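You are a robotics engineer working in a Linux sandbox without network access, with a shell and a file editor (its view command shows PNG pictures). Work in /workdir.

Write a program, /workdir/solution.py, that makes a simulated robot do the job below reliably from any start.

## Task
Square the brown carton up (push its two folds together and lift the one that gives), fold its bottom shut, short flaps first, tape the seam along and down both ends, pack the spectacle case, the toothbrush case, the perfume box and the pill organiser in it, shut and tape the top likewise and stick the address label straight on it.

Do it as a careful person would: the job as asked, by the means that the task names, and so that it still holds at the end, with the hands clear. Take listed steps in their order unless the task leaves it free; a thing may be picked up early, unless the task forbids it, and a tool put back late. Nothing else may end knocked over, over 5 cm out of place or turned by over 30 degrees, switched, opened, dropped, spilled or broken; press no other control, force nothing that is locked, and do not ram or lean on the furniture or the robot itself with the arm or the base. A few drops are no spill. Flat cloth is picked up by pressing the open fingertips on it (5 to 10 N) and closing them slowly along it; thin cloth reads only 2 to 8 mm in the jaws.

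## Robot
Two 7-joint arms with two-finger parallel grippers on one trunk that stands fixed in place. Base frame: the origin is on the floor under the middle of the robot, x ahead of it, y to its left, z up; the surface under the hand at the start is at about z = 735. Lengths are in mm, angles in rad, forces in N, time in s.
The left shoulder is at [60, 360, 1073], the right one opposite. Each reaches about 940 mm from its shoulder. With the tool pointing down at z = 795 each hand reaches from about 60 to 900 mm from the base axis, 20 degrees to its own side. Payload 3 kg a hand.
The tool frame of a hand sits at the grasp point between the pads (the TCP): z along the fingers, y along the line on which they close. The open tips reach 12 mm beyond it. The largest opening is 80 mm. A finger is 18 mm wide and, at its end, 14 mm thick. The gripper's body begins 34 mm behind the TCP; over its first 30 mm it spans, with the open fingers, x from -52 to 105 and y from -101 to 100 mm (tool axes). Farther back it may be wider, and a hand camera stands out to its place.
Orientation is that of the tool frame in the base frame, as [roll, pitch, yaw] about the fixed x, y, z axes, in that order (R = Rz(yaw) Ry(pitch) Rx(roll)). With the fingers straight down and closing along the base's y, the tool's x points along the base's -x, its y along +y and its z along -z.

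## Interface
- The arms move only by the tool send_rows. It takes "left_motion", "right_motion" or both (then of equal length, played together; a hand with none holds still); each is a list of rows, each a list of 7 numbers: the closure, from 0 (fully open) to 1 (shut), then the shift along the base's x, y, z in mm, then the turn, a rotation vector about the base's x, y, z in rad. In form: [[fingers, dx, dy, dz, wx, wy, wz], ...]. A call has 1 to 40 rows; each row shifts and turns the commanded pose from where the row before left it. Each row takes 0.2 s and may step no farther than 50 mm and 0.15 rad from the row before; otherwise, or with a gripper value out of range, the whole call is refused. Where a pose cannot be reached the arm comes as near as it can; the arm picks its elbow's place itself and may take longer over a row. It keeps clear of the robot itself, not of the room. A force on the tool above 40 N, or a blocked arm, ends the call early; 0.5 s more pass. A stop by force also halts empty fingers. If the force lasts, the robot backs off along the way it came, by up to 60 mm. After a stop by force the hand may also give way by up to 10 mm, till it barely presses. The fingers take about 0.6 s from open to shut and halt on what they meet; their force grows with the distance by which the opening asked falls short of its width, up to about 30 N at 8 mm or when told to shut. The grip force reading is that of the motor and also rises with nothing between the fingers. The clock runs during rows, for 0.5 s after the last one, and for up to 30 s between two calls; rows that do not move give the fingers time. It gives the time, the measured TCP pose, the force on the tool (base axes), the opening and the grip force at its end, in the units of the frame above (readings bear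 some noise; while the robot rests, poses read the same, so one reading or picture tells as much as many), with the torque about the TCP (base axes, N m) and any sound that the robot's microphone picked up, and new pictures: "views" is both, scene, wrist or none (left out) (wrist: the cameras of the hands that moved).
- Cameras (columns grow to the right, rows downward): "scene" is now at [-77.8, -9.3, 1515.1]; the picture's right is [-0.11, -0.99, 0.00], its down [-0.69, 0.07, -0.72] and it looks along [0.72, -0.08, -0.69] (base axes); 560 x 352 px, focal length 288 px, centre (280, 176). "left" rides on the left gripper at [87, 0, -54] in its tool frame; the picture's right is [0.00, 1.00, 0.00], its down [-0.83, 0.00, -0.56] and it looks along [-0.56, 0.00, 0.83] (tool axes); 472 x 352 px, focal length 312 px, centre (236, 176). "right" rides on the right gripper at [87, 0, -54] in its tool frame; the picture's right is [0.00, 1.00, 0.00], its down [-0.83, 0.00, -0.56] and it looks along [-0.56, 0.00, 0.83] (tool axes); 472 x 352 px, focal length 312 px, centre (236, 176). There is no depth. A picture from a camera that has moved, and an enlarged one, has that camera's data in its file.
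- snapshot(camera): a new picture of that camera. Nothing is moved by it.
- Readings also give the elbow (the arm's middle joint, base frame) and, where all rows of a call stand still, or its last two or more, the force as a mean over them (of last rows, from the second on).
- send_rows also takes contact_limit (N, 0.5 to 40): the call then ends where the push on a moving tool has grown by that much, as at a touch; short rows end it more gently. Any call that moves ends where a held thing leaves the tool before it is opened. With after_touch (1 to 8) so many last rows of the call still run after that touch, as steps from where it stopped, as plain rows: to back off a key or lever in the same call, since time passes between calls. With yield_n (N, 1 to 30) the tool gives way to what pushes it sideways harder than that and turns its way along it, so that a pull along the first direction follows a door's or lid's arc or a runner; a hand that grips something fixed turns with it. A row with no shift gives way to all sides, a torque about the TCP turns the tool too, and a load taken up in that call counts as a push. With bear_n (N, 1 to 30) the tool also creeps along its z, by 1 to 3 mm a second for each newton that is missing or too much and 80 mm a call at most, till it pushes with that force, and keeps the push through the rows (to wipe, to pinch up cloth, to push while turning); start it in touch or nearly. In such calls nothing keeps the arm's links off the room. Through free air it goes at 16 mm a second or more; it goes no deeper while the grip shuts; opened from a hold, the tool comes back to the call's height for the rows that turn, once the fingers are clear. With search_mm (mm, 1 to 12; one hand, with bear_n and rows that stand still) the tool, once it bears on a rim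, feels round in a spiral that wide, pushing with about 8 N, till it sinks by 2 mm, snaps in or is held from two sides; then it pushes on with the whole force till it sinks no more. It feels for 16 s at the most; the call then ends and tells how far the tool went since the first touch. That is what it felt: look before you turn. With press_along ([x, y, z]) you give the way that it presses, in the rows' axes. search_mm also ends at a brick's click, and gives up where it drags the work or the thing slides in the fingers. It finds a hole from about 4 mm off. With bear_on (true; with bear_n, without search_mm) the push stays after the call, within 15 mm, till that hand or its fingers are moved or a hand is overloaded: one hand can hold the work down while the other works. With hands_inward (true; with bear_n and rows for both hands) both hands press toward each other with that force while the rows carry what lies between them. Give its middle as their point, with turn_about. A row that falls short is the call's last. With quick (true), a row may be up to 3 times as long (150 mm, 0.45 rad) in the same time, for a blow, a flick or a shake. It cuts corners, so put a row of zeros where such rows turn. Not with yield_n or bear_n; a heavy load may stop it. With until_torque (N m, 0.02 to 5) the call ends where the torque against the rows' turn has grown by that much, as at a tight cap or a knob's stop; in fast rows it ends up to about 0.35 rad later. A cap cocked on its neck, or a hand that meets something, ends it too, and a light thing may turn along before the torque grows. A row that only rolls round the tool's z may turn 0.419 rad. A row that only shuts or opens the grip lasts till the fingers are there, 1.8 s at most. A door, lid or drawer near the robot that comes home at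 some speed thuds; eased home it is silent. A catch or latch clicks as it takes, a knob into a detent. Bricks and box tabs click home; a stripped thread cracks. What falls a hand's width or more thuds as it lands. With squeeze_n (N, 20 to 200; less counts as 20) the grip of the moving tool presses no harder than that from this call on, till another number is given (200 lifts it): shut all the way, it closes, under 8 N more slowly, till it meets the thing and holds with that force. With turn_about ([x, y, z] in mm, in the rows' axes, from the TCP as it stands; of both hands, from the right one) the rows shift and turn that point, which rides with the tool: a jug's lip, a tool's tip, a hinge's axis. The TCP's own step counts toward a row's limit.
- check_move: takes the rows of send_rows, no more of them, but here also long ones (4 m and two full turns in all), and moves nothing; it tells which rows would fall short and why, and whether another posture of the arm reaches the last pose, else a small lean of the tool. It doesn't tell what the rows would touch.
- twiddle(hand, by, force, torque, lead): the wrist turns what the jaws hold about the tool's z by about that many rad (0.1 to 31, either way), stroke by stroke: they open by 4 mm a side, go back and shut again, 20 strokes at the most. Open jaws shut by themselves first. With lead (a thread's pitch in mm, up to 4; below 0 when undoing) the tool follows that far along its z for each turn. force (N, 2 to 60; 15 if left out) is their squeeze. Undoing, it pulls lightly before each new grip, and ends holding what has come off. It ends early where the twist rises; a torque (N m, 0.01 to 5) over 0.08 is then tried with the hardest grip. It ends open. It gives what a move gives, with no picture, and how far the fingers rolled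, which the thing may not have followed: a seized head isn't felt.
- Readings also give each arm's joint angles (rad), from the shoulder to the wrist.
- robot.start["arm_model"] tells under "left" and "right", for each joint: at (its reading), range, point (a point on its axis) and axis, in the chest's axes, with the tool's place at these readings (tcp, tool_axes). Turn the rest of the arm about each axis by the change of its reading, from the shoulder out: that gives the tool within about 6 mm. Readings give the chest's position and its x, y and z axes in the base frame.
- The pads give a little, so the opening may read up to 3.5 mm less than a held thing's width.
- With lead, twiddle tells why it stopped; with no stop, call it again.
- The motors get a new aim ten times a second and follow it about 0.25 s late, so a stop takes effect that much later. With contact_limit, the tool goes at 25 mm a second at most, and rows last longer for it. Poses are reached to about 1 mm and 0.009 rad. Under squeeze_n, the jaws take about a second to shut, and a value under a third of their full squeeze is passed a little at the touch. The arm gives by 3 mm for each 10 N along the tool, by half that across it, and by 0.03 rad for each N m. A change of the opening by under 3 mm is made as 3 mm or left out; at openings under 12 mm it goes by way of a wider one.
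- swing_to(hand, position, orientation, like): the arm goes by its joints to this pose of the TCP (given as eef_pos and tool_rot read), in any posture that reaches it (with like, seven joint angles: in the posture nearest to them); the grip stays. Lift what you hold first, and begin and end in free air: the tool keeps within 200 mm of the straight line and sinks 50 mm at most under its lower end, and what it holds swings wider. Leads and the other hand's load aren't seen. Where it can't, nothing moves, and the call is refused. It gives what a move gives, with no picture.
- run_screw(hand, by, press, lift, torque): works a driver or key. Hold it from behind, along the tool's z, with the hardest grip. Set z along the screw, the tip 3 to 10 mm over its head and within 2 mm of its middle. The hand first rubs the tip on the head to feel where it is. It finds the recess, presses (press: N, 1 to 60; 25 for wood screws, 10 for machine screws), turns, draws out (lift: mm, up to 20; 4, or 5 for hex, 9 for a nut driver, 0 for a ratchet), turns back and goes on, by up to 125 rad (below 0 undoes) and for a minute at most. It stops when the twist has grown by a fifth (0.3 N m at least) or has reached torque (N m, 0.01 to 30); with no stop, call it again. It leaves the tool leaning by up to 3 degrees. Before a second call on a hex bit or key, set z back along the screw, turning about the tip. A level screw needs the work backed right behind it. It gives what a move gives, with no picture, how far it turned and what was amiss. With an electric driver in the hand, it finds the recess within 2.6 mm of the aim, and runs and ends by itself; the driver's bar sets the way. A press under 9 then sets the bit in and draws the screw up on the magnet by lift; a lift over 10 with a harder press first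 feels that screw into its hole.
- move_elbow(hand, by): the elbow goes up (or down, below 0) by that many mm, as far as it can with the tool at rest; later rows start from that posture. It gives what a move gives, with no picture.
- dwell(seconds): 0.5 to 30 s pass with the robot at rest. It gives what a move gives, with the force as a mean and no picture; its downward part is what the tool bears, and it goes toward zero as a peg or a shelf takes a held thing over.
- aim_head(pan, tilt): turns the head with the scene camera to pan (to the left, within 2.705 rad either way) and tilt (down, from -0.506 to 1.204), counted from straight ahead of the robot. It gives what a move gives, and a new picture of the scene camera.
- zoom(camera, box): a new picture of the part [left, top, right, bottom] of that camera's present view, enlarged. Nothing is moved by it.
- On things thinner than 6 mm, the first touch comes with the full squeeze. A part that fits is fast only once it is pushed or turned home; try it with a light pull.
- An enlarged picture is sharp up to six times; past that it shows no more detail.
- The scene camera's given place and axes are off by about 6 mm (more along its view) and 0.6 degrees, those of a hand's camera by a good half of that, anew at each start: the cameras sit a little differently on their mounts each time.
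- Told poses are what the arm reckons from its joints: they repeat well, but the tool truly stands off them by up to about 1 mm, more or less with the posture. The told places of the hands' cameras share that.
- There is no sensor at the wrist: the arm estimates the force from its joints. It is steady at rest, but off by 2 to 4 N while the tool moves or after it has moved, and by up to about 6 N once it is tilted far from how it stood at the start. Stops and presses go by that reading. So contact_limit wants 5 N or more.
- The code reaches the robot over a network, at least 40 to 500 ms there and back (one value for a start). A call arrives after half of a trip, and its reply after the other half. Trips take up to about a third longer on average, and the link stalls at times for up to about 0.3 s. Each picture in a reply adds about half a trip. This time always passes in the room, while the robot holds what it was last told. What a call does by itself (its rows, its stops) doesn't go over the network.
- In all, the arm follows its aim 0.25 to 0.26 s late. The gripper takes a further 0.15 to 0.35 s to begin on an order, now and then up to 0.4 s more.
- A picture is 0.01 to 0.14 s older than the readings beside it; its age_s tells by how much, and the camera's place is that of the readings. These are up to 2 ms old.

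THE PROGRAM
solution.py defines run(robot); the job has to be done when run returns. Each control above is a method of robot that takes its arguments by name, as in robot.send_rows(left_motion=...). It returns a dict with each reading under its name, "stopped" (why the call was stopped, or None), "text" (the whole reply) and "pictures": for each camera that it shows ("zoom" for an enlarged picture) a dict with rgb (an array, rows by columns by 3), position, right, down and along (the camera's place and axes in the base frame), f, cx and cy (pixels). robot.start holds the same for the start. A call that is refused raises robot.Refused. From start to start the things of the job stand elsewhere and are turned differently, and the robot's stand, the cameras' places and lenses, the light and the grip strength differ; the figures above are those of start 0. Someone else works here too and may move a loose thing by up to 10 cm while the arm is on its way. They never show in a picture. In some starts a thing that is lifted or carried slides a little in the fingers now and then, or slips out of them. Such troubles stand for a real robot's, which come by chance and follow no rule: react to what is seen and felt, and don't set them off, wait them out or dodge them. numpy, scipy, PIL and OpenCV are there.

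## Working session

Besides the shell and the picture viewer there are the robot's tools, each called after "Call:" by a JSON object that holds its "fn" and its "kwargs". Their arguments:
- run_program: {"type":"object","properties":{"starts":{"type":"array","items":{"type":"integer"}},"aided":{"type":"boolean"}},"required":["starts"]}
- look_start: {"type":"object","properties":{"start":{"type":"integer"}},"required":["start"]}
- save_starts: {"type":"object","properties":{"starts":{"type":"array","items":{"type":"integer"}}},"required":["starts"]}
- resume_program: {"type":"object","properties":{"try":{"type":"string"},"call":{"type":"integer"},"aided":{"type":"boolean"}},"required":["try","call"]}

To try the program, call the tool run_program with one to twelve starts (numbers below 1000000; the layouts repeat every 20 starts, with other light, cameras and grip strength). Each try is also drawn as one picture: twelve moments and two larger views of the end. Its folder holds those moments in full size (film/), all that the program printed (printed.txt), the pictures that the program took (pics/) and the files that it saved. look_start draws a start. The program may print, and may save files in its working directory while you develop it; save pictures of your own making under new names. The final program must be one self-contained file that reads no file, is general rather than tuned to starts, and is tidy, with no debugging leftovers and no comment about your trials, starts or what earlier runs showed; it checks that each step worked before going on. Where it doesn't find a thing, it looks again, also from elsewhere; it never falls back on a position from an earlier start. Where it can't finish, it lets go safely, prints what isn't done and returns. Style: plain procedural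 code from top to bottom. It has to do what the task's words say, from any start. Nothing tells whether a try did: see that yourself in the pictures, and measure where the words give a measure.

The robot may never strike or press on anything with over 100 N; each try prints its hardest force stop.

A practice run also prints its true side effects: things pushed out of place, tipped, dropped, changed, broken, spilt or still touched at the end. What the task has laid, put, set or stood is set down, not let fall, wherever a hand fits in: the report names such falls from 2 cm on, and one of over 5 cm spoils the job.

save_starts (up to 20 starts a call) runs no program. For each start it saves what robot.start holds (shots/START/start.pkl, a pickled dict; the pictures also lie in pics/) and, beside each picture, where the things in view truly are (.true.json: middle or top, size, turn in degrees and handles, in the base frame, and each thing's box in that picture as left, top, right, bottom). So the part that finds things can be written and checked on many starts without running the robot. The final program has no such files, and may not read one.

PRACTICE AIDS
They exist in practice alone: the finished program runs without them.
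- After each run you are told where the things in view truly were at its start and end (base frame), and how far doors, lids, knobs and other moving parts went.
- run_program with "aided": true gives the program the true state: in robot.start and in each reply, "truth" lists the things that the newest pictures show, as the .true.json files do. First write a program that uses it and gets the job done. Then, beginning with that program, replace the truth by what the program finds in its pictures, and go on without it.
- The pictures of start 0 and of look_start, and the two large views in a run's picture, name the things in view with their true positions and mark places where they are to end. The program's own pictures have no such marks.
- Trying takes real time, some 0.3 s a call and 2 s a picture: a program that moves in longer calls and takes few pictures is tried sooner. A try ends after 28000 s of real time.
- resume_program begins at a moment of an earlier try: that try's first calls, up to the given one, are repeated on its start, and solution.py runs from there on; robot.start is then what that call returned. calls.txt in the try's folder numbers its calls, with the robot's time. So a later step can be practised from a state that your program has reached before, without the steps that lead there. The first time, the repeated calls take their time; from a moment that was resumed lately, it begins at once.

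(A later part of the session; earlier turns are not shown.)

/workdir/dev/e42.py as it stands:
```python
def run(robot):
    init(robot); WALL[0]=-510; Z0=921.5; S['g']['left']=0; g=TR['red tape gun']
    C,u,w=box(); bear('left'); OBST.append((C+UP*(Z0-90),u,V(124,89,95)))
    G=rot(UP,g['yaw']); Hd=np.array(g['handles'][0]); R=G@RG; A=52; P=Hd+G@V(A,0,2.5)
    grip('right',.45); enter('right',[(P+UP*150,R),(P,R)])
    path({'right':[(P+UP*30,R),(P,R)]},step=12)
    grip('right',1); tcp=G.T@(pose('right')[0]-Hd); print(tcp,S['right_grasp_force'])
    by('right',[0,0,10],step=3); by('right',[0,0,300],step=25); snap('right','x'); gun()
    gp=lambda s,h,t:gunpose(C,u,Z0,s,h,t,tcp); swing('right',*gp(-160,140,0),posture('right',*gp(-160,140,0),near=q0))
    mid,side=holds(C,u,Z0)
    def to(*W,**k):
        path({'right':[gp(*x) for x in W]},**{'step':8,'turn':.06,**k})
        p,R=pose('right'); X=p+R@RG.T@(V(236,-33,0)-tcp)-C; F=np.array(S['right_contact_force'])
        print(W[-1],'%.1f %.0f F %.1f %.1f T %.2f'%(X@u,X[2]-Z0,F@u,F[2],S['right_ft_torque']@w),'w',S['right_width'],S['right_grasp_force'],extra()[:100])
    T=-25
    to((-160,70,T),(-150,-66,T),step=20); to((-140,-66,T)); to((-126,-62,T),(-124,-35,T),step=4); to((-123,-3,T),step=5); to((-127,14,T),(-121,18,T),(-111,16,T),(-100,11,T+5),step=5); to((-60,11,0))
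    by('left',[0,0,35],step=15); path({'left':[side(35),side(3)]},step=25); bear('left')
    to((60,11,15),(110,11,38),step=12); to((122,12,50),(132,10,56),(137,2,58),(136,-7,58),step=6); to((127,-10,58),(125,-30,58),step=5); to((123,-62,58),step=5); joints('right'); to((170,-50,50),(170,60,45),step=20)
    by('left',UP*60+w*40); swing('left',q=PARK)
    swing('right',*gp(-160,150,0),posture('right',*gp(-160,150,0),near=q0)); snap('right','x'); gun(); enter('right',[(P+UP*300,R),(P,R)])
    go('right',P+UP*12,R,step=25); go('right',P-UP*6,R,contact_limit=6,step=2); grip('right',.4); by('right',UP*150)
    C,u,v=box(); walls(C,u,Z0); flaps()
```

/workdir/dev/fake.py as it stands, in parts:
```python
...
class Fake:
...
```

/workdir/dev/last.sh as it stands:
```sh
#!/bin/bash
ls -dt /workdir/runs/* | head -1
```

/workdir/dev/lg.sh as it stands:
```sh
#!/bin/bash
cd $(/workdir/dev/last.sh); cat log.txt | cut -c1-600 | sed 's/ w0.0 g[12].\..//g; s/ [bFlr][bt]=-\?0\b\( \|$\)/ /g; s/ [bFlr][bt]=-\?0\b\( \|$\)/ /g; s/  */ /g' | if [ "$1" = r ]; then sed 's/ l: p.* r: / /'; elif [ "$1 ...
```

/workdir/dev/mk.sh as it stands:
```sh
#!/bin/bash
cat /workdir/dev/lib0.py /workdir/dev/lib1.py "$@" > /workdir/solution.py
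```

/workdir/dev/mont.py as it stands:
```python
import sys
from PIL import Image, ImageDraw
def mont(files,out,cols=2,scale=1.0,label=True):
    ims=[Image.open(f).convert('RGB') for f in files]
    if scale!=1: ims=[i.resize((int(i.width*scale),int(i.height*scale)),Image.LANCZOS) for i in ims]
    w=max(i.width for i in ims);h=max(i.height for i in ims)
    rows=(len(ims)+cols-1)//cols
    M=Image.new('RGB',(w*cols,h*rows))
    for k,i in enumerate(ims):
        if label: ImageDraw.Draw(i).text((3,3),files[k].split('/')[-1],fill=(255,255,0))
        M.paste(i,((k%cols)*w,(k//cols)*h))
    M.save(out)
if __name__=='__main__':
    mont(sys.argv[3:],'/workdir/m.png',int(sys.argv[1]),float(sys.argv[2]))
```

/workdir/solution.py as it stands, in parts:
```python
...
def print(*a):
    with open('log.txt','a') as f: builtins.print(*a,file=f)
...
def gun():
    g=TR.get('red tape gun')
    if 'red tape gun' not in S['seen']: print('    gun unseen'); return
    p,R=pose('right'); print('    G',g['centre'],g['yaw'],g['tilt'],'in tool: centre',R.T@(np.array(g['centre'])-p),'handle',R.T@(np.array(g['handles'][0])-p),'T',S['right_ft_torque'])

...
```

View /workdir/m.png

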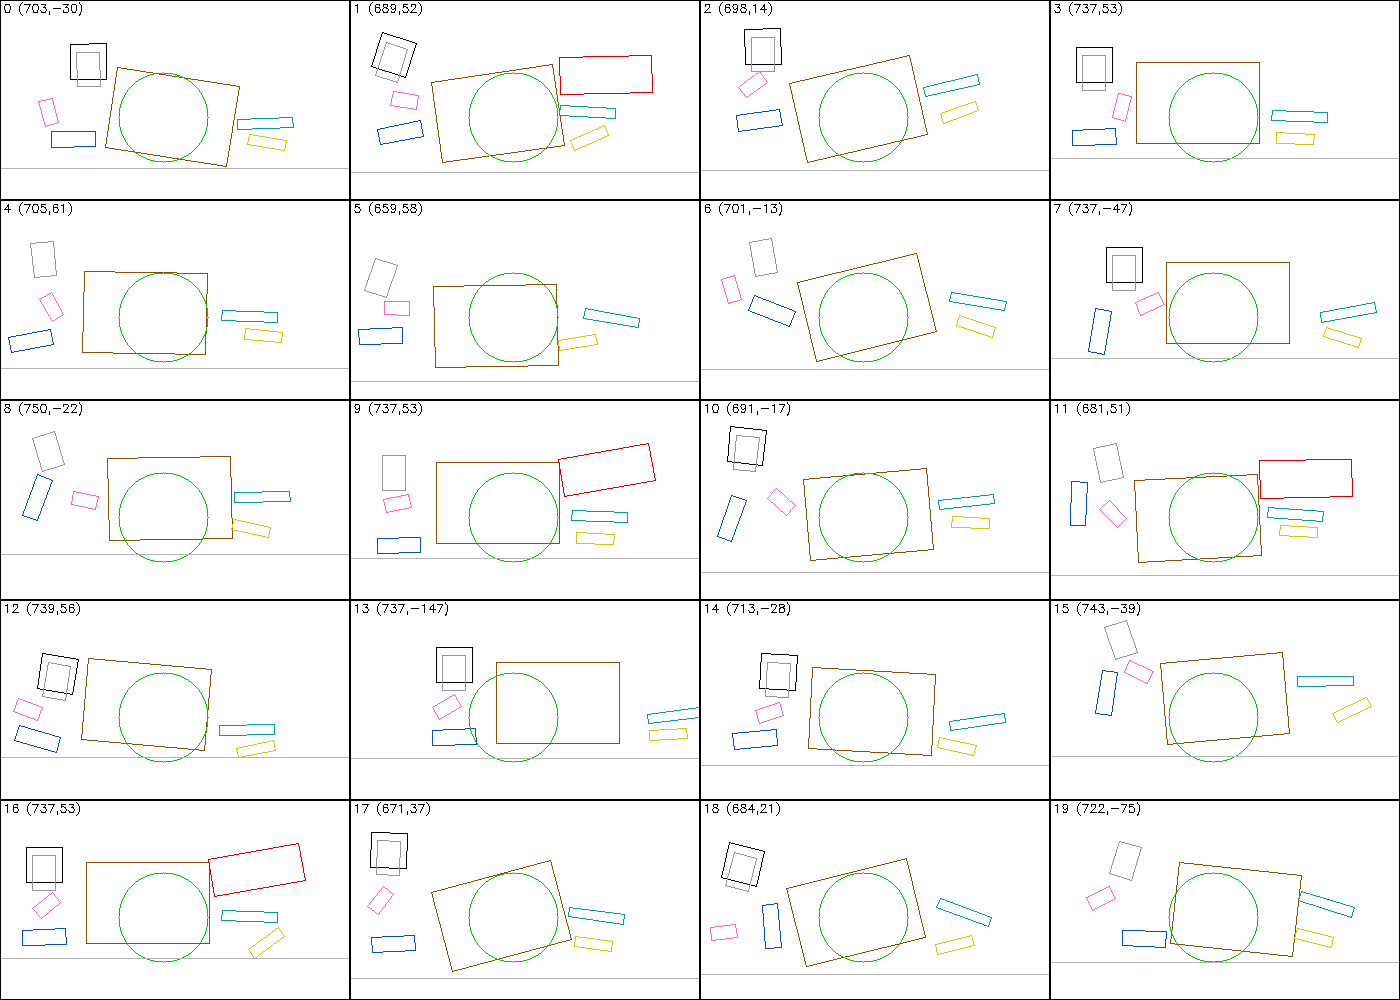

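```bash
cd /workdir && sed -i "s/; g=TR\['red tape gun'\]$//; s/    C,u,w=box(); bear('left');/    C,u,w=box(); g=TR['red tape gun']; bear('left');/" dev/e42.py && dev/mk.sh dev/lib2.py dev/lib3.py dev/lib4.py dev/e42.py; grep -n "red tape" dev/e42.py | cut -c1-100; grep -o "'handles.*" runs/065_start16/log.txt
```

```text
3:    C,u,w=box(); g=TR['red tape gun']; bear('left'); OBST.append((C+UP*(Z0-90),u,V(124,89,95)))
'handles': [[813.0, -307.0, 764.0]]}
```

Call:
{"fn": "resume_program", "kwargs": {"try": "065_start16", "call": 73, "aided": true}}

```text
start 16: the program crashed; ended at 162 s after 2 calls; force stops 0; side effects: lp carton back bottom is still touched; lp carton front bottom is still touched; picture: runs/067_start16/film.png
truly, at the start (base frame, mm): brown carton middle [737.0, 53.0, 737.0], turned -90.0 degrees; spectacle case middle [622.0, 313.0, 752.0], turned -88.0 degrees; brown carton inside top [692.0, 53.0, 823.0], turned -90.0 degrees; toothbrush case middle [692.0, -372.0, 748.0], turned -92.0 degrees; perfume box middle [729.0, 304.0, 753.0], turned 129.0 degrees; pill organiser middle [603.0, -428.0, 746.0], turned 126.0 degrees; address label middle [837.0, 313.0, 810.0], turned -90.0 degrees; brown carton back bottom flap middle [643.0, -117.0, 747.0], turned to 0.0 degrees (shut 90.0, open 0.0); brown carton back wall middle [737.0, -117.0, 747.0], turned to 178.0 degrees (shut 90.0, open 0.0); brown carton back top flap middle [831.0, -117.0, 747.0], turned to 0.0 degrees (shut 90.0, open 0.0); brown carton left bottom flap middle [647.0, 88.0, 744.0], turned to 0.0 degrees (shut 90.0, open 0.0); brown carton front bottom flap middle [643.0, 53.0, 737.0], turned to 0.0 degrees (shut 90.0, open 0.0); red tape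 gun middle [846.0, -396.0, 764.0], turned -80.0 degrees; brown carton left wall middle [737.0, 88.0, 744.0], turned to 2.0 degrees (shut 90.0, open 0.0); label feeder middle [863.0, 313.0, 772.0], turned -90.0 degrees
truly, at the end (base frame, mm): brown carton middle [623.0, -119.0, 871.0], turned -48.0 degrees; spectacle case middle [622.0, 313.0, 752.0], turned -88.0 degrees; brown carton inside top [688.0, -62.0, 916.0], turned -48.0 degrees; toothbrush case middle [692.0, -372.0, 748.0], turned -92.0 degrees; perfume box middle [729.0, 304.0, 753.0], turned 129.0 degrees; pill organiser middle [603.0, -428.0, 746.0], turned 126.0 degrees; address label middle [837.0, 313.0, 810.0], turned -90.0 degrees; brown carton left bottom flap middle [635.0, -3.0, 918.0], turned to 90.0 degrees (shut 90.0, open 0.0); brown carton back bottom flap middle [720.0, -33.0, 922.0], turned to 90.3 degrees (shut 90.0, open 0.0); brown carton front bottom flap middle [655.0, -91.0, 922.0], turned to 90.3 degrees (shut 90.0, open 0.0); brown carton left wall middle [607.0, 30.0, 871.0], turned to 90.0 degrees (shut 90.0, open 0.0); brown carton right bottom flap middle [740.0, -121.0, 918.0], turned to 90.0 degrees (shut 90.0, open 0.0); brown carton left top flap middle [607.0, 30.0, 782.0], turned to 0.0 degrees (shut 90.0, open 0.0); brown carton front top flap middle [623.0, -119.0, 778.0], turned to 0.2 degrees (shut 90.0, open 0.0); brown carton right top flap middle [768.0, -153.0, 782.0], turned to -0.0 degrees (shut 90.0, open 0.0); label feeder middle [863.0, 313.0, 772.0], turned -90.0 degrees
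truly, parts that move: brown carton back bottom flap turns from 90 (shut) to 0 (open) degrees: 0 at the start, 0 to 90.3 on the way, 90.3 at the end; brown carton back wall turns from 90 (shut) to 0 (open) degrees: 178 at the start, 178 to 178 on the way, 178 at the end; brown carton back top flap turns from 90 (shut) to 0 (open) degrees: 0 at the start, 0 to 0 on the way, 0 at the end; brown carton left bottom flap turns from 90 (shut) to 0 (open) degrees: 0 at the start, 0 to 90 on the way, 90 at the end; brown carton front bottom flap turns from 90 (shut) to 0 (open) degrees: 0 at the start, 0 to 90.3 on the way, 90.3 at the end; brown carton left wall turns from 90 (shut) to 0 (open) degrees: 2 at the start, 2 to 90 on the way, 90 at the end; brown carton right bottom flap turns from 90 (shut) to 0 (open) degrees: 90 at the start, 90 to 90 on the way, 90 at the end; brown carton left top flap turns from 90 (shut) to 0 (open) degrees: 0 at the start, 0 to 0 on the way, 0 at the end
Traceback (most recent call last):
  File "solution.py", line 418, in run
    C,u,w=box(); g=TR['red tape gun']; bear('left'); OBST.append((C+UP*(Z0-90),u,V(124,89,95)))
                   ~~^^^^^^^^^^^^^^^^
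KeyError: 'red tape gun'
```

```bash
cd /workdir && dev/lg.sh r | cut -c1-200; python3 dev/mont.py 1 .6 $(dev/last.sh)/walls.png
```

```text
  File "solution.py", line 418, in run
    C,u,w=box(); g=TR['red tape gun']; bear('left'); OBST.append((C+UP*(Z0-90),u,V(124,89,95)))
                   ~~^^^^^^^^^^^^^^^^
KeyError: 'red tape gun'cat: log.txt: No such file or directory
Traceback (most recent call last):
  File "/workdir/dev/mont.py", line 14, in <module>
    mont(sys.argv[3:],'/workdir/m.png',int(sys.argv[1]),float(sys.argv[2]))
    ~~~~^^^^^^^^^^^^^^^^^^^^^^^^^^^^^^^^^^^^^^^^^^^^^^^^^^^^^^^^^^^^^^^^^^^
  File "/workdir/dev/mont.py", line 4, in mont
    ims=[Image.open(f).convert('RGB') for f in files]
         ~~~~~~~~~~^^^
FileNotFoundError: [Errno 2] No such file or directory: '/workdir/runs/067_start16/walls.png'
```

```bash
cd /workdir && sed -i "s/g=TR\['red tape gun'\]/g=dict(yaw=-80,handles=[[813,-307,764.]])/" dev/e42.py && dev/mk.sh dev/lib2.py dev/lib3.py dev/lib4.py dev/e42.py && sed -i "s/g=TR.get('red tape gun')/g=TR.get('red tape gun')/" solution.py; python3 - <<'E'
exec(open('/workdir/dev/fake.py').read().split("if __name__")[0])
import os; os.chdir('/tmp'); M={}; exec(open('/workdir/solution.py').read(),M); M['print']=lambda *a:None
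M['run'](Fake(M,[dict(name='brown carton',centre=[623,-119,871],yaw=-48,tilt=90),dict(name='brown carton inside',top=[688,-62,916])])); print('ok')
E
```

```text
  !! call 21 arms 10 balls (np.int64(3), np.int64(7))
  !! call 22 arms -6 balls (np.int64(3), np.int64(7))
  !! call 25 arms -55 balls (np.int64(3), np.int64(7))
  !! call 26 arms -48 balls (np.int64(3), np.int64(7))
ok
```

Call:
{"fn": "resume_program", "kwargs": {"try": "065_start16", "call": 73, "aided": true}}

```text
start 16: the program ran to its end; ended at 247 s after 40 calls; force stops 0; side effects: lp gun on the floor; picture: runs/068_start16/film.png
truly, at the start (base frame, mm): brown carton middle [737.0, 53.0, 737.0], turned -90.0 degrees; spectacle case middle [622.0, 313.0, 752.0], turned -88.0 degrees; brown carton inside top [692.0, 53.0, 823.0], turned -90.0 degrees; toothbrush case middle [692.0, -372.0, 748.0], turned -92.0 degrees; perfume box middle [729.0, 304.0, 753.0], turned 129.0 degrees; pill organiser middle [603.0, -428.0, 746.0], turned 126.0 degrees; address label middle [837.0, 313.0, 810.0], turned -90.0 degrees; brown carton back bottom flap middle [643.0, -117.0, 747.0], turned to 0.0 degrees (shut 90.0, open 0.0); brown carton back wall middle [737.0, -117.0, 747.0], turned to 178.0 degrees (shut 90.0, open 0.0); brown carton back top flap middle [831.0, -117.0, 747.0], turned to 0.0 degrees (shut 90.0, open 0.0); brown carton left bottom flap middle [647.0, 88.0, 744.0], turned to 0.0 degrees (shut 90.0, open 0.0); brown carton front bottom flap middle [643.0, 53.0, 737.0], turned to 0.0 degrees (shut 90.0, open 0.0); red tape gun middle [846.0, -396.0, 764.0], turned -80.0 degrees; brown carton left wall middle [737.0, 88.0, 744.0], turned to 2.0 degrees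 (shut 90.0, open 0.0); label feeder middle [863.0, 313.0, 772.0], turned -90.0 degrees
truly, at the end (base frame, mm): brown carton middle [640.0, -47.0, 871.0], turned -71.0 degrees; spectacle case middle [622.0, 313.0, 752.0], turned -88.0 degrees; brown carton inside top [722.0, -19.0, 916.0], turned -71.0 degrees; toothbrush case middle [692.0, -372.0, 748.0], turned -92.0 degrees; perfume box middle [729.0, 304.0, 753.0], turned 129.0 degrees; pill organiser middle [603.0, -428.0, 746.0], turned 126.0 degrees; address label middle [837.0, 313.0, 810.0], turned -90.0 degrees; brown carton right bottom flap middle [748.0, -93.0, 920.0], turned to 87.5 degrees (shut 90.0, open 0.0); brown carton left wall middle [682.0, 97.0, 871.0], turned to 89.9 degrees (shut 90.0, open 0.0); brown carton right wall middle [762.0, -134.0, 871.0], turned to 89.9 degrees (shut 90.0, open 0.0); brown carton left bottom flap middle [696.0, 56.0, 920.0], turned to 87.5 degrees (shut 90.0, open 0.0); brown carton left top flap middle [682.0, 97.0, 782.0], turned to 0.0 degrees (shut 90.0, open 0.0); brown carton back bottom flap middle [772.0, -1.0, 948.0], turned to 52.6 degrees (shut 90.0, open 0.0); brown carton front bottom flap middle [672.0, -36.0, 948.0], turned to 52.6 degrees (shut 90.0, open 0.0); brown carton right top flap middle [762.0, -134.0, 782.0], turned to -0.0 degrees (shut 90.0, open 0.0); brown carton back wall middle [804.0, 10.0, 871.0], turned to 90.1 degrees (shut 90.0, open 0.0)
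truly, parts that move: brown carton back bottom flap turns from 90 (shut) to 0 (open) degrees: 0 at the start, 0 to 90.3 on the way, 52.6 at the end; brown carton back wall turns from 90 (shut) to 0 (open) degrees: 178 at the start, 90.1 to 178 on the way, 90.1 at the end; brown carton back top flap turns from 90 (shut) to 0 (open) degrees: 0 at the start, 0 to 0 on the way, 0 at the end; brown carton left bottom flap turns from 90 (shut) to 0 (open) degrees: 0 at the start, 0 to 90 on the way, 87.5 at the end; brown carton front bottom flap turns from 90 (shut) to 0 (open) degrees: 0 at the start, 0 to 90.3 on the way, 52.6 at the end; brown carton left wall turns from 90 (shut) to 0 (open) degrees: 2 at the start, 2 to 90.3 on the way, 89.9 at the end; brown carton right bottom flap turns from 90 (shut) to 0 (open) degrees: 90 at the start, 87.5 to 90 on the way, 87.5 at the end; brown carton left top flap turns from 90 (shut) to 0 (open) degrees: 0 at the start, 0 to 0 on the way, 0 at the end
```

```bash
cd /workdir && dev/lg.sh r | cut -c1-200; python3 dev/mont.py 1 .6 $(dev/last.sh)/walls.png
```

```text
 plan right 21.3 [-0.17, 0.89, 0.43, 1.21, -0.89, 1.22, -1.26] route [0]
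[6] STOPPED send_rows t=173.0 p[ 828.3 -358.3 790.1] F[-1.6 -3.7 -0.3] w44.1 g0.0 the right forearm leant on something, up to 45 N | hardest press of base, trunk or arm so far: 44 N | stopped in row 1
[54. 6.4 26.3] 20.8
 G [850.0, -386.0, 1057.0] -80.0 22 in tool: centre [ 8.1 -16.6 52. ] handle [-52.2 1. -18.9] T [0.51, -0.37, 0.08]
(-150, -66, -25) -149.4 -66 F 1.3 -4.0 T -0.31 w 21.8 21.0 hardest press of base, trunk or arm so far: 44 N
(-140, -66, -25) -138.9 -66 F -2.1 -3.9 T -0.34 w 21.8 20.9 hardest press of base, trunk or arm so far: 44 N
(-124, -35, -25) -125.2 -35 F -3.2 -5.5 T -0.48 w 22.0 20.6 hardest press of base, trunk or arm so far: 44 N
(-123, -3, -25) -123.9 -3 F -2.2 -5.3 T -0.65 w 22.0 20.5 hardest press of base, trunk or arm so far: 44 N
(-100, 11, -20) -98.8 12 F -1.2 0.7 T -0.03 w 22.3 21.2 hardest press of base, trunk or arm so far: 44 N
(-60, 11, 0) -58.8 12 F -2.7 2.0 T 0.03 w 22.3 21.1 hardest press of base, trunk or arm so far: 44 N
(110, 11, 38) 110.1 11 F -1.9 -2.7 T -0.18 w 21.8 21.0 hardest press of base, trunk or arm so far: 44 N
[22] STOPPED send_rows t=215.6 p[ 489.2 119.7 1044.9] F[-1.6 -0.9 0.7] hardest press of base, trunk or arm so far: 44 N | stopped in row 19 (right hand): the held thing left the tool; the commanded po
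(136, -7, 58) 135.9 -7 F 0.4 0.7 T -0.31 w 0.0 16.4 hardest press of base, trunk or arm so far: 44 N | stopped in row 19 (right hand): the held thing le
[23] STOPPED send_rows t=216.2 p[ 491.7 117.3 1043.5] F[-1.1 -2.2 0.1] heard: thud | hardest press of base, trunk or arm so far: 44 N | stopped in row 1 (right hand): the held thing left the tool; the
(125, -30, 58) 132.4 -9 F -0.9 0.1 T -0.20 w 0.0 16.4 heard: thud | hardest press of base, trunk or arm so far: 44 N | stopped in row 1 (right hand): the 
(123, -62, 58) 123.3 -63 F 0.2 2.0 T -0.05 w 0.0 16.1 hardest press of base, trunk or arm so far: 44 N
 q r [2.22, 1.5, -1.36, 1.97, 2.58, 0.06, -2.07] ymin -250
(170, 60, 45) 169.8 60 F 0.8 -1.1 T -0.33 w 0.0 16.8 hardest press of base, trunk or arm so far: 44 N
 gun unseen
 plan right 21.6 [-0.15, 0.77, 0.46, 1.04, -0.81, 1.45, -1.41] route [0]
 [722. -19. 871.] 109.0 90 bb=52.6 Fb=52.6 lb=87.5 rb=87.5
```

```bash
cd /workdir; ls; ls dev; cat dev/lib0.py dev/lib1.py
```

```text
__pycache__
dev
m.png
pics
runs
shots
solution.py
start0
L.py
L2.py
e1.py
e10.py
e11.py
e12.py
e13.py
e14.py
e15.py
e16.py
e17.py
e18.py
e19.py
e2.py
e20.py
e21.py
e22.py
e23.py
e24.py
e25.py
e26.py
e27.py
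e28.py
e29.py
e3.py
e30.py
e31.py
e32.py
e33.py
e34.py
e35.py
e36.py
e37.py
e38.py
e39.py
e4.py
e40.py
e41.py
e42.py
e5.py
e6.py
e7.py
e8.py
e9.py
fake.py
kin.py
last.sh
lay.py
lg.sh
lib0.py
lib1.py
lib2.py
lib3.py
lib4.py
lib5.py
mk.sh
mont.py
vt.py
import numpy as np, json, time
from scipy.spatial.transform import Rotation as Rot
from PIL import Image
np.set_printoptions(precision=1,suppress=True,linewidth=200)
S={}
import builtins
def print(*a):
    with open('log.txt','a') as f: builtins.print(*a,file=f)
TR={}
D=np.diag([-1.,1,-1])
def V(*a): return np.array(a,float)
def unit(v): v=np.array(v,float); return v/np.linalg.norm(v)
def rot(axis,deg): return Rot.from_rotvec(unit(axis)*np.radians(deg)).as_matrix()
def frame(z,y):
    z=unit(z); y=np.array(y,float); y=unit(y-z*(y@z)); return np.column_stack([np.cross(y,z),y,z])
def note(r):
    for k,v in r.items():
        if k not in('pictures','truth'): S[k]=v
    if r.get('truth'):
        t=r['truth']
        t=t['things'] if isinstance(t,dict) else t
        for x in t: TR[x['name']]=x
        S['seen']=[x['name'] for x in t]
    return r
def init(robot):
    S['robot']=robot; note(robot.start); S['n']=0
    S['g']={h:float(np.clip(1-S[h+'_width']/80,0,1)) if S[h+'_grasp_force']<5 else 1. for h in('left','right')}
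    S['cmd']={h:pose(h) for h in('left','right')}
def pose(h):
    return np.array(S[h+'_eef_pos'],float), Rot.from_euler('xyz',S[h+'_tool_rot']).as_matrix()
def extra():
    return ' | '.join(l for l in S['text'].split('\n') if not any(l.startswith(k) for k in('time_s','left_','right_','chest','head pan','pictures','stops so')) and 'joints allow' not in l).replace('the force on the tool changed by as much as was asked; the commanded pose now lies on the row\'s line, as far along as the tool got','TOUCH')
def show(tag=''):
    print(f"[{S['n']}] {tag} t={S['time_s']}",*[f"{h[0]}: p{np.array(S[h+'_eef_pos'])} F{np.array(S[h+'_contact_force'])} w{S[h+'_width']} g{S[h+'_grasp_force']}" for h in('left','right')],extra())
def call(name,**k):
    S['n']+=1
    return note(getattr(S['robot'],name)(**k))
def path(way,step=45,turn=.14,**k):
    """way: {hand:[(p,R[,g]),...]} equal lengths"""
    rows={h:[] for h in way}; cur=dict(S['cmd'])
    N=len(next(iter(way.values())))
    for i in range(N):
        dd={}
        for h in way:
            w=way[h][i]; p0,R0=cur[h]
            p=p0 if w[0] is None else np.array(w[0],float); R=R0 if w[1] is None else w[1]
            if len(w)>2: S['g'][h]=w[2]
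            dd[h]=(p-p0,Rot.from_matrix(R@R0.T).as_rotvec()); cur[h]=(p,R)
        n=max(int(max(np.linalg.norm(d)/step,np.linalg.norm(w)/turn)-1e-6)+1 for d,w in dd.values())
        for h in way: rows[h]+=[[float(S['g'][h]),*map(float,dd[h][0]/n),*map(float,dd[h][1]/n)]]*n
    n=len(next(iter(rows.values()))); c=(n+39)//40; m=(n+c-1)//c
    for i in range(0,n,m):
        r=call('send_rows',**{h+'_motion':rows[h][i:i+m] for h in way},**k)
        if r['stopped']: break
    for h in way: S['cmd'][h]=pose(h) if (r['stopped'] or 'bear_n' in k or 'yield_n' in k) else cur[h]
    return r
def go(h,p=None,R=None,g=None,**k):
    return path({h:[(p,R) if g is None else (p,R,g)]},**k)
def by(h,d,**k): return go(h,S['cmd'][h][0]+np.array(d,float),**k)
def grip(h,g,**k): return go(h,None,None,g,**k)
def keep(r,cam,name):
    P=r['pictures'][cam]
    Image.fromarray(P['rgb']).save(name+'.png')
    json.dump({k:(v.tolist() if hasattr(v,'tolist') else v) for k,v in P.items() if k!='rgb'},open(name+'.json','w'))
    return P
def snap(cam,name):
    P=keep(call('snapshot',camera=cam),cam,name); S['pic_'+cam]=P; return P
def px(P,X):
    d=np.array(X,float)-P['position']; z=d@P['along']
    return np.stack([P['cx']+P['f']*(d@P['right'])/z,P['cy']+P['f']*(d@P['down'])/z],-1)
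def zoom_at(cam,X,half,name):
    if cam!='scene' or 'pic_scene' not in S: S['pic_'+cam]=call('snapshot',camera=cam)['pictures'][cam]
    P=S['pic_'+cam]; H,W=P['rgb'].shape[:2]
    u,v=px(P,X); w=min(W/2,half*P['f']/((np.array(X)-P['position'])@P['along'])); h=w*H/W
    u=np.clip(u,w,W-w); v=np.clip(v,h,H-h)
    return keep(call('zoom',camera=cam,box=[int(u-w),int(v-h),int(u+w),int(v+h)]),'zoom',name)
def head(pan,tilt):
    r=call('aim_head',pan=pan,tilt=tilt); S['pic_scene']=r['pictures']['scene']
def carton():
    c=TR.get('brown carton')
    print('    C',c and [c[k] for k in('centre','yaw','tilt')],'' if 'brown carton' in S['seen'] else '(old)',' '.join(''.join(w[0] for w in n.split()[2:]).replace('f','F',1 if 'front' in n else 0).rstrip('f')+'=%g'%t['now'] for n,t in sorted(TR.items()) if 'now' in t and n in S['seen']))
def cam_pose(X,along,right,dist):
    """tool pose that puts the hand camera at dist from X, looking along"""
    a=unit(along); r=unit(np.array(right,float)-a*(a@np.array(right,float))); d=np.cross(a,r)
    C=np.column_stack([r,d,a]); Ct=np.array([[0,1,0],[-.8277,0,-.5611],[-.5611,0,.8277]]).T
    R=C@Ct.T; R=Rot.from_matrix(R).as_matrix()
    return np.array(X,float)-a*dist-R@V(87,0,-54),R
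np.set_printoptions(precision=1)
def joints(*hs):
    for h in hs or('left','right'): print('    q',h[0],[round(v,2) for v in S[h+'_joint angles']],'elbow',np.array(S[h+'_elbow']).round())
def st(tag):
    show(tag); carton()
def gun():
    g=TR.get('red tape gun')
    if 'red tape gun' not in S['seen']: print('    gun unseen'); return
    p,R=pose('right'); print('    G',g['centre'],g['yaw'],g['tilt'],'in tool: centre',R.T@(np.array(g['centre'])-p),'handle',R.T@(np.array(g['handles'][0])-p),'T',S['right_ft_torque'])

LIM=np.array([[-2.862,2.862],[-1.727,1.727],[-2.862,2.862],[.105,3.036],[-2.862,2.862],[-.575,3.124],[-3.647,2.076]])
SH={'left':V(60,360,1073),'right':V(60,-360,1073)}
SG={'left':V(-1,1,-1,1,-1,1,-1),'right':np.ones(7)}
def about(i,t):
    t=np.asarray(t,float); M=np.zeros(t.shape+(3,3)); j,k=(i+1)%3,(i+2)%3
    M[...,i,i]=1; M[...,j,j]=M[...,k,k]=np.cos(t); M[...,k,j]=np.sin(t); M[...,j,k]=-np.sin(t); return M
OFF=[V(0,0,0),V(0,0,0),V(0,0,316),V(82.5,0,0),V(-82.5,0,384),V(0,0,0),V(-88,0,0)]
def chain(h,q):
    q=np.asarray(q,float)*SG[h]; R=np.eye(3); p=SH[h]; out=[]
    for i in range(7):
        p=p+R@OFF[i]; R=R@about(1 if i%2 else 2,q[...,i]); out.append((p+0*R[...,0],R))
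    return out+[(p+207*R[...,2],R)]
def postures(h,p,R,n=240):
    q7=np.tile(np.linspace(-np.pi,np.pi,n,endpoint=False),4); b5=np.repeat([0,0,1,1],n); b2=np.repeat([1,-1,1,-1],n)
    R6=R@about(2,-q7); W=p-207*R[:,2]+88*R6[...,0]-SH[h]
    A,B=316*384-82.5**2,82.5*700
    with np.errstate(invalid='ignore'):
        q4=np.arctan2(B,A)+np.arccos(((W**2).sum(1)-2*82.5**2-316**2-384**2)/2/np.hypot(A,B))
        u=about(1,-q4)@V(82.5,0,316)+OFF[4]; w=np.einsum('nji,nj->ni',R6,W)
        q5=np.arcsin(-w[:,1]/u[:,0])
    q5=np.where(b5,np.pi-q5,q5)
    q6=np.arctan2(u[:,0]*np.cos(q5),u[:,2])-np.arctan2(w[:,0],w[:,2])
    R3=R6@about(1,-q6)@about(2,-q5)@about(1,-q4)
    q2=b2*np.arccos(np.clip(R3[:,2,2],-1,1)); q1=np.arctan2(b2*R3[:,1,2],b2*R3[:,0,2]); q3=np.arctan2(b2*R3[:,2,1],-b2*R3[:,2,0])
    Q=np.stack([q1,q2,q3,q4,q5,q6,q7],1)*SG[h]; mid=LIM.mean(1)
    Q=Q[np.isfinite(Q).all(1)]; Q=(Q-mid+np.pi)%(2*np.pi)-np.pi+mid
    return Q[((Q>LIM[:,0])&(Q<LIM[:,1])).all(1)]
BALLS=[(2,(0,0,0),58),(2,(0,0,-100),62),(3,(0,68,0),50),(3,(0,-68,0),50),(3,(-82.5,0,80),60),(4,(0,0,-200),62),(4,(0,0,0),58),(4,(0,85,0),48),(4,(0,-85,0),48),(6,(0,0,-35),50),(6,(0,0,60),50),
       (7,(0,70,-66),36),(7,(0,-70,-66),36),(7,(87,0,-62),24)]
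RAD=np.array([b[2] for b in BALLS])
def balls(h,Q):
    c=chain(h,Q); return np.stack([c[i][0]+c[i][1]@V(*o) for i,o,r in BALLS],-2)
def qnow(h): return np.array(S[h+'_joint angles'])
def ymin(Q):
    B=balls('right',Q); return np.where(B[...,0]-RAD<560,B[...,1]-RAD,B[...,1]-RAD+120).min(-1)
def posture(h,p,R,near=None,wall=-500):
    Q=postures(h,np.array(p,float),R)
    if not len(Q): return None
    near=V(0,.4,0,1.8,0,1,-.8) if near is None else near
    m=np.minimum(Q-LIM[:,0],LIM[:,1]-Q)
    c=((Q-near)**2*V(1,1,1,.3,.3,.3,.2)).sum(1)+20*(np.clip(.5-m,0,None)**2).sum(1)
    if h=='right': c+=(np.clip(wall+30-ymin(Q),0,None)/20)**2
    return Q[c.argmin()]
def swing(h,p=None,R=None,q=None):
    if p is None: p,R=chain(h,q)[-1]
    if q is None: q=posture(h,p,R)
    r=call('swing_to',hand=h,position=[float(v) for v in p],orientation=[float(v) for v in Rot.from_matrix(R).as_euler('xyz')],like=[float(v) for v in q])
    S['cmd'][h]=pose(h); return r
REST=V(0,-.5,0,1.9,0,1.74,0)
def joints(*hs):
    for h in hs or('left','right'): print('    q',h[0],[round(v,2) for v in S[h+'_joint angles']],'ymin %d'%ymin(qnow(h)) if h=='right' else '')
def call(name,**k):
    S['n']+=1
    r=note(getattr(S['robot'],name)(**k))
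    if r.get('stopped') and 'contact_limit' not in k: show('STOPPED '+name)
    elif 'out of reach' in r['text']: show('REACH')
    return r
UP=V(0,0,1)
def box():
    call('snapshot',camera='scene')
    c=TR['brown carton']; t=np.radians(c['yaw']); u=V(np.cos(t),np.sin(t),0); n=np.cross(UP,u)
    C=np.array(TR['brown carton inside']['top']); C[2]=0
    if u[1]<0: u=-u
    return C,u,np.cross(u,UP)
def flaps():
    print('    ',TR['brown carton inside']['top'],TR['brown carton']['yaw'],TR['brown carton']['tilt'],' '.join(''.join(w[0] for w in n.split()[2:4]).replace('f','F')+'=%g'%t['now'] for n,t in sorted(TR.items()) if 'now' in t and n in S['seen'] and (abs(t['now'])>1)))
def track(h,q,poses,gain=0.,rest=None):
    """joint paths (steps, postures, 7) that the arm takes from the postures q along the poses"""
    q=np.atleast_2d(np.array(q,float)); out=[]
    for p,R in poses:
        for _ in range(3):
            c=chain(h,q); t,Q=c[-1]
            A=np.stack([c[i][1][...,1 if i%2 else 2]*SG[h][i] for i in range(7)],1); P=np.stack([c[i][0] for i in range(7)],1)
            J=np.concatenate([np.cross(A,t[:,None]-P)/1000,A],2)
            e=np.concatenate([(p-t)/1000,Rot.from_matrix(R@Q.transpose(0,2,1)).as_rotvec()],1)
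            q=q+np.clip((J@np.linalg.solve(J.transpose(0,2,1)@J+1e-4*np.eye(6),e[...,None]))[...,0],-.3,.3)
        out.append(q)
    return np.array(out)
def between(a,b,step=25,turn=.1):
    d=b[0]-a[0]; w=Rot.from_matrix(b[1]@a[1].T).as_rotvec(); n=int(max(np.linalg.norm(d)/step,np.linalg.norm(w)/turn))+1
    return [(a[0]+d*s,Rot.from_rotvec(w*s).as_matrix()@a[1]) for s in np.arange(1,n+1)/n]
WALL=[-560.]
def strain(h,Q):
    m=np.minimum(Q-LIM[:,0],LIM[:,1]-Q); m[...,3]=np.minimum(m[...,3],Q[...,3]-.45)
    c=(np.clip(1-m/.35,0,None)**2).sum(-1)*10
    B=balls(h,Q)
    c=c+(np.clip(1-(B[...,:11,2]-RAD[:11]-790)/30,0,None)**2).sum(-1)
    if h=='right': c=c+10*np.clip(1-(ymin(Q)-WALL[0])/40,0,None)**2
    return c
def dense(poses):
    return [poses[0]]+[x for a,b in zip(poses,poses[1:]) for x in between(a,b,40,.15)]
def plan(h,*routes):
    best=(1e9,None,None)
    for r in routes:
        P=dense([x[:2] for x in r]); Q=postures(h,*P[0],n=120)
        if not len(Q): continue
        T=track(h,Q,P); miss=np.linalg.norm(chain(h,T)[-1][0]-np.array([p for p,R in P])[:,None],axis=-1)
        c=(strain(h,T)+miss**2).max(0)+((T[...,2]**2+T[...,1]**2).mean(0))*.5+.05*((Q-qnow(h))**2).sum(1)
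        i=c.argmin()
        if c[i]<best[0]: best=(c[i],Q[i],r)
    return best
def flipped(r): return [(w[0],w[1]@np.diag([-1.,-1,1]),*w[2:]) for w in r]
def enter(h,*routes):
    c,q,r=plan(h,*routes); print('    plan',h,'%.1f'%c,q.round(2).tolist(),'route',[i for i,x in enumerate(routes) if x is r]); swing(h,r[0][0],r[0][1],q); return r
def both(W,**k): return path({h:W[h] for h in W},**k)
```

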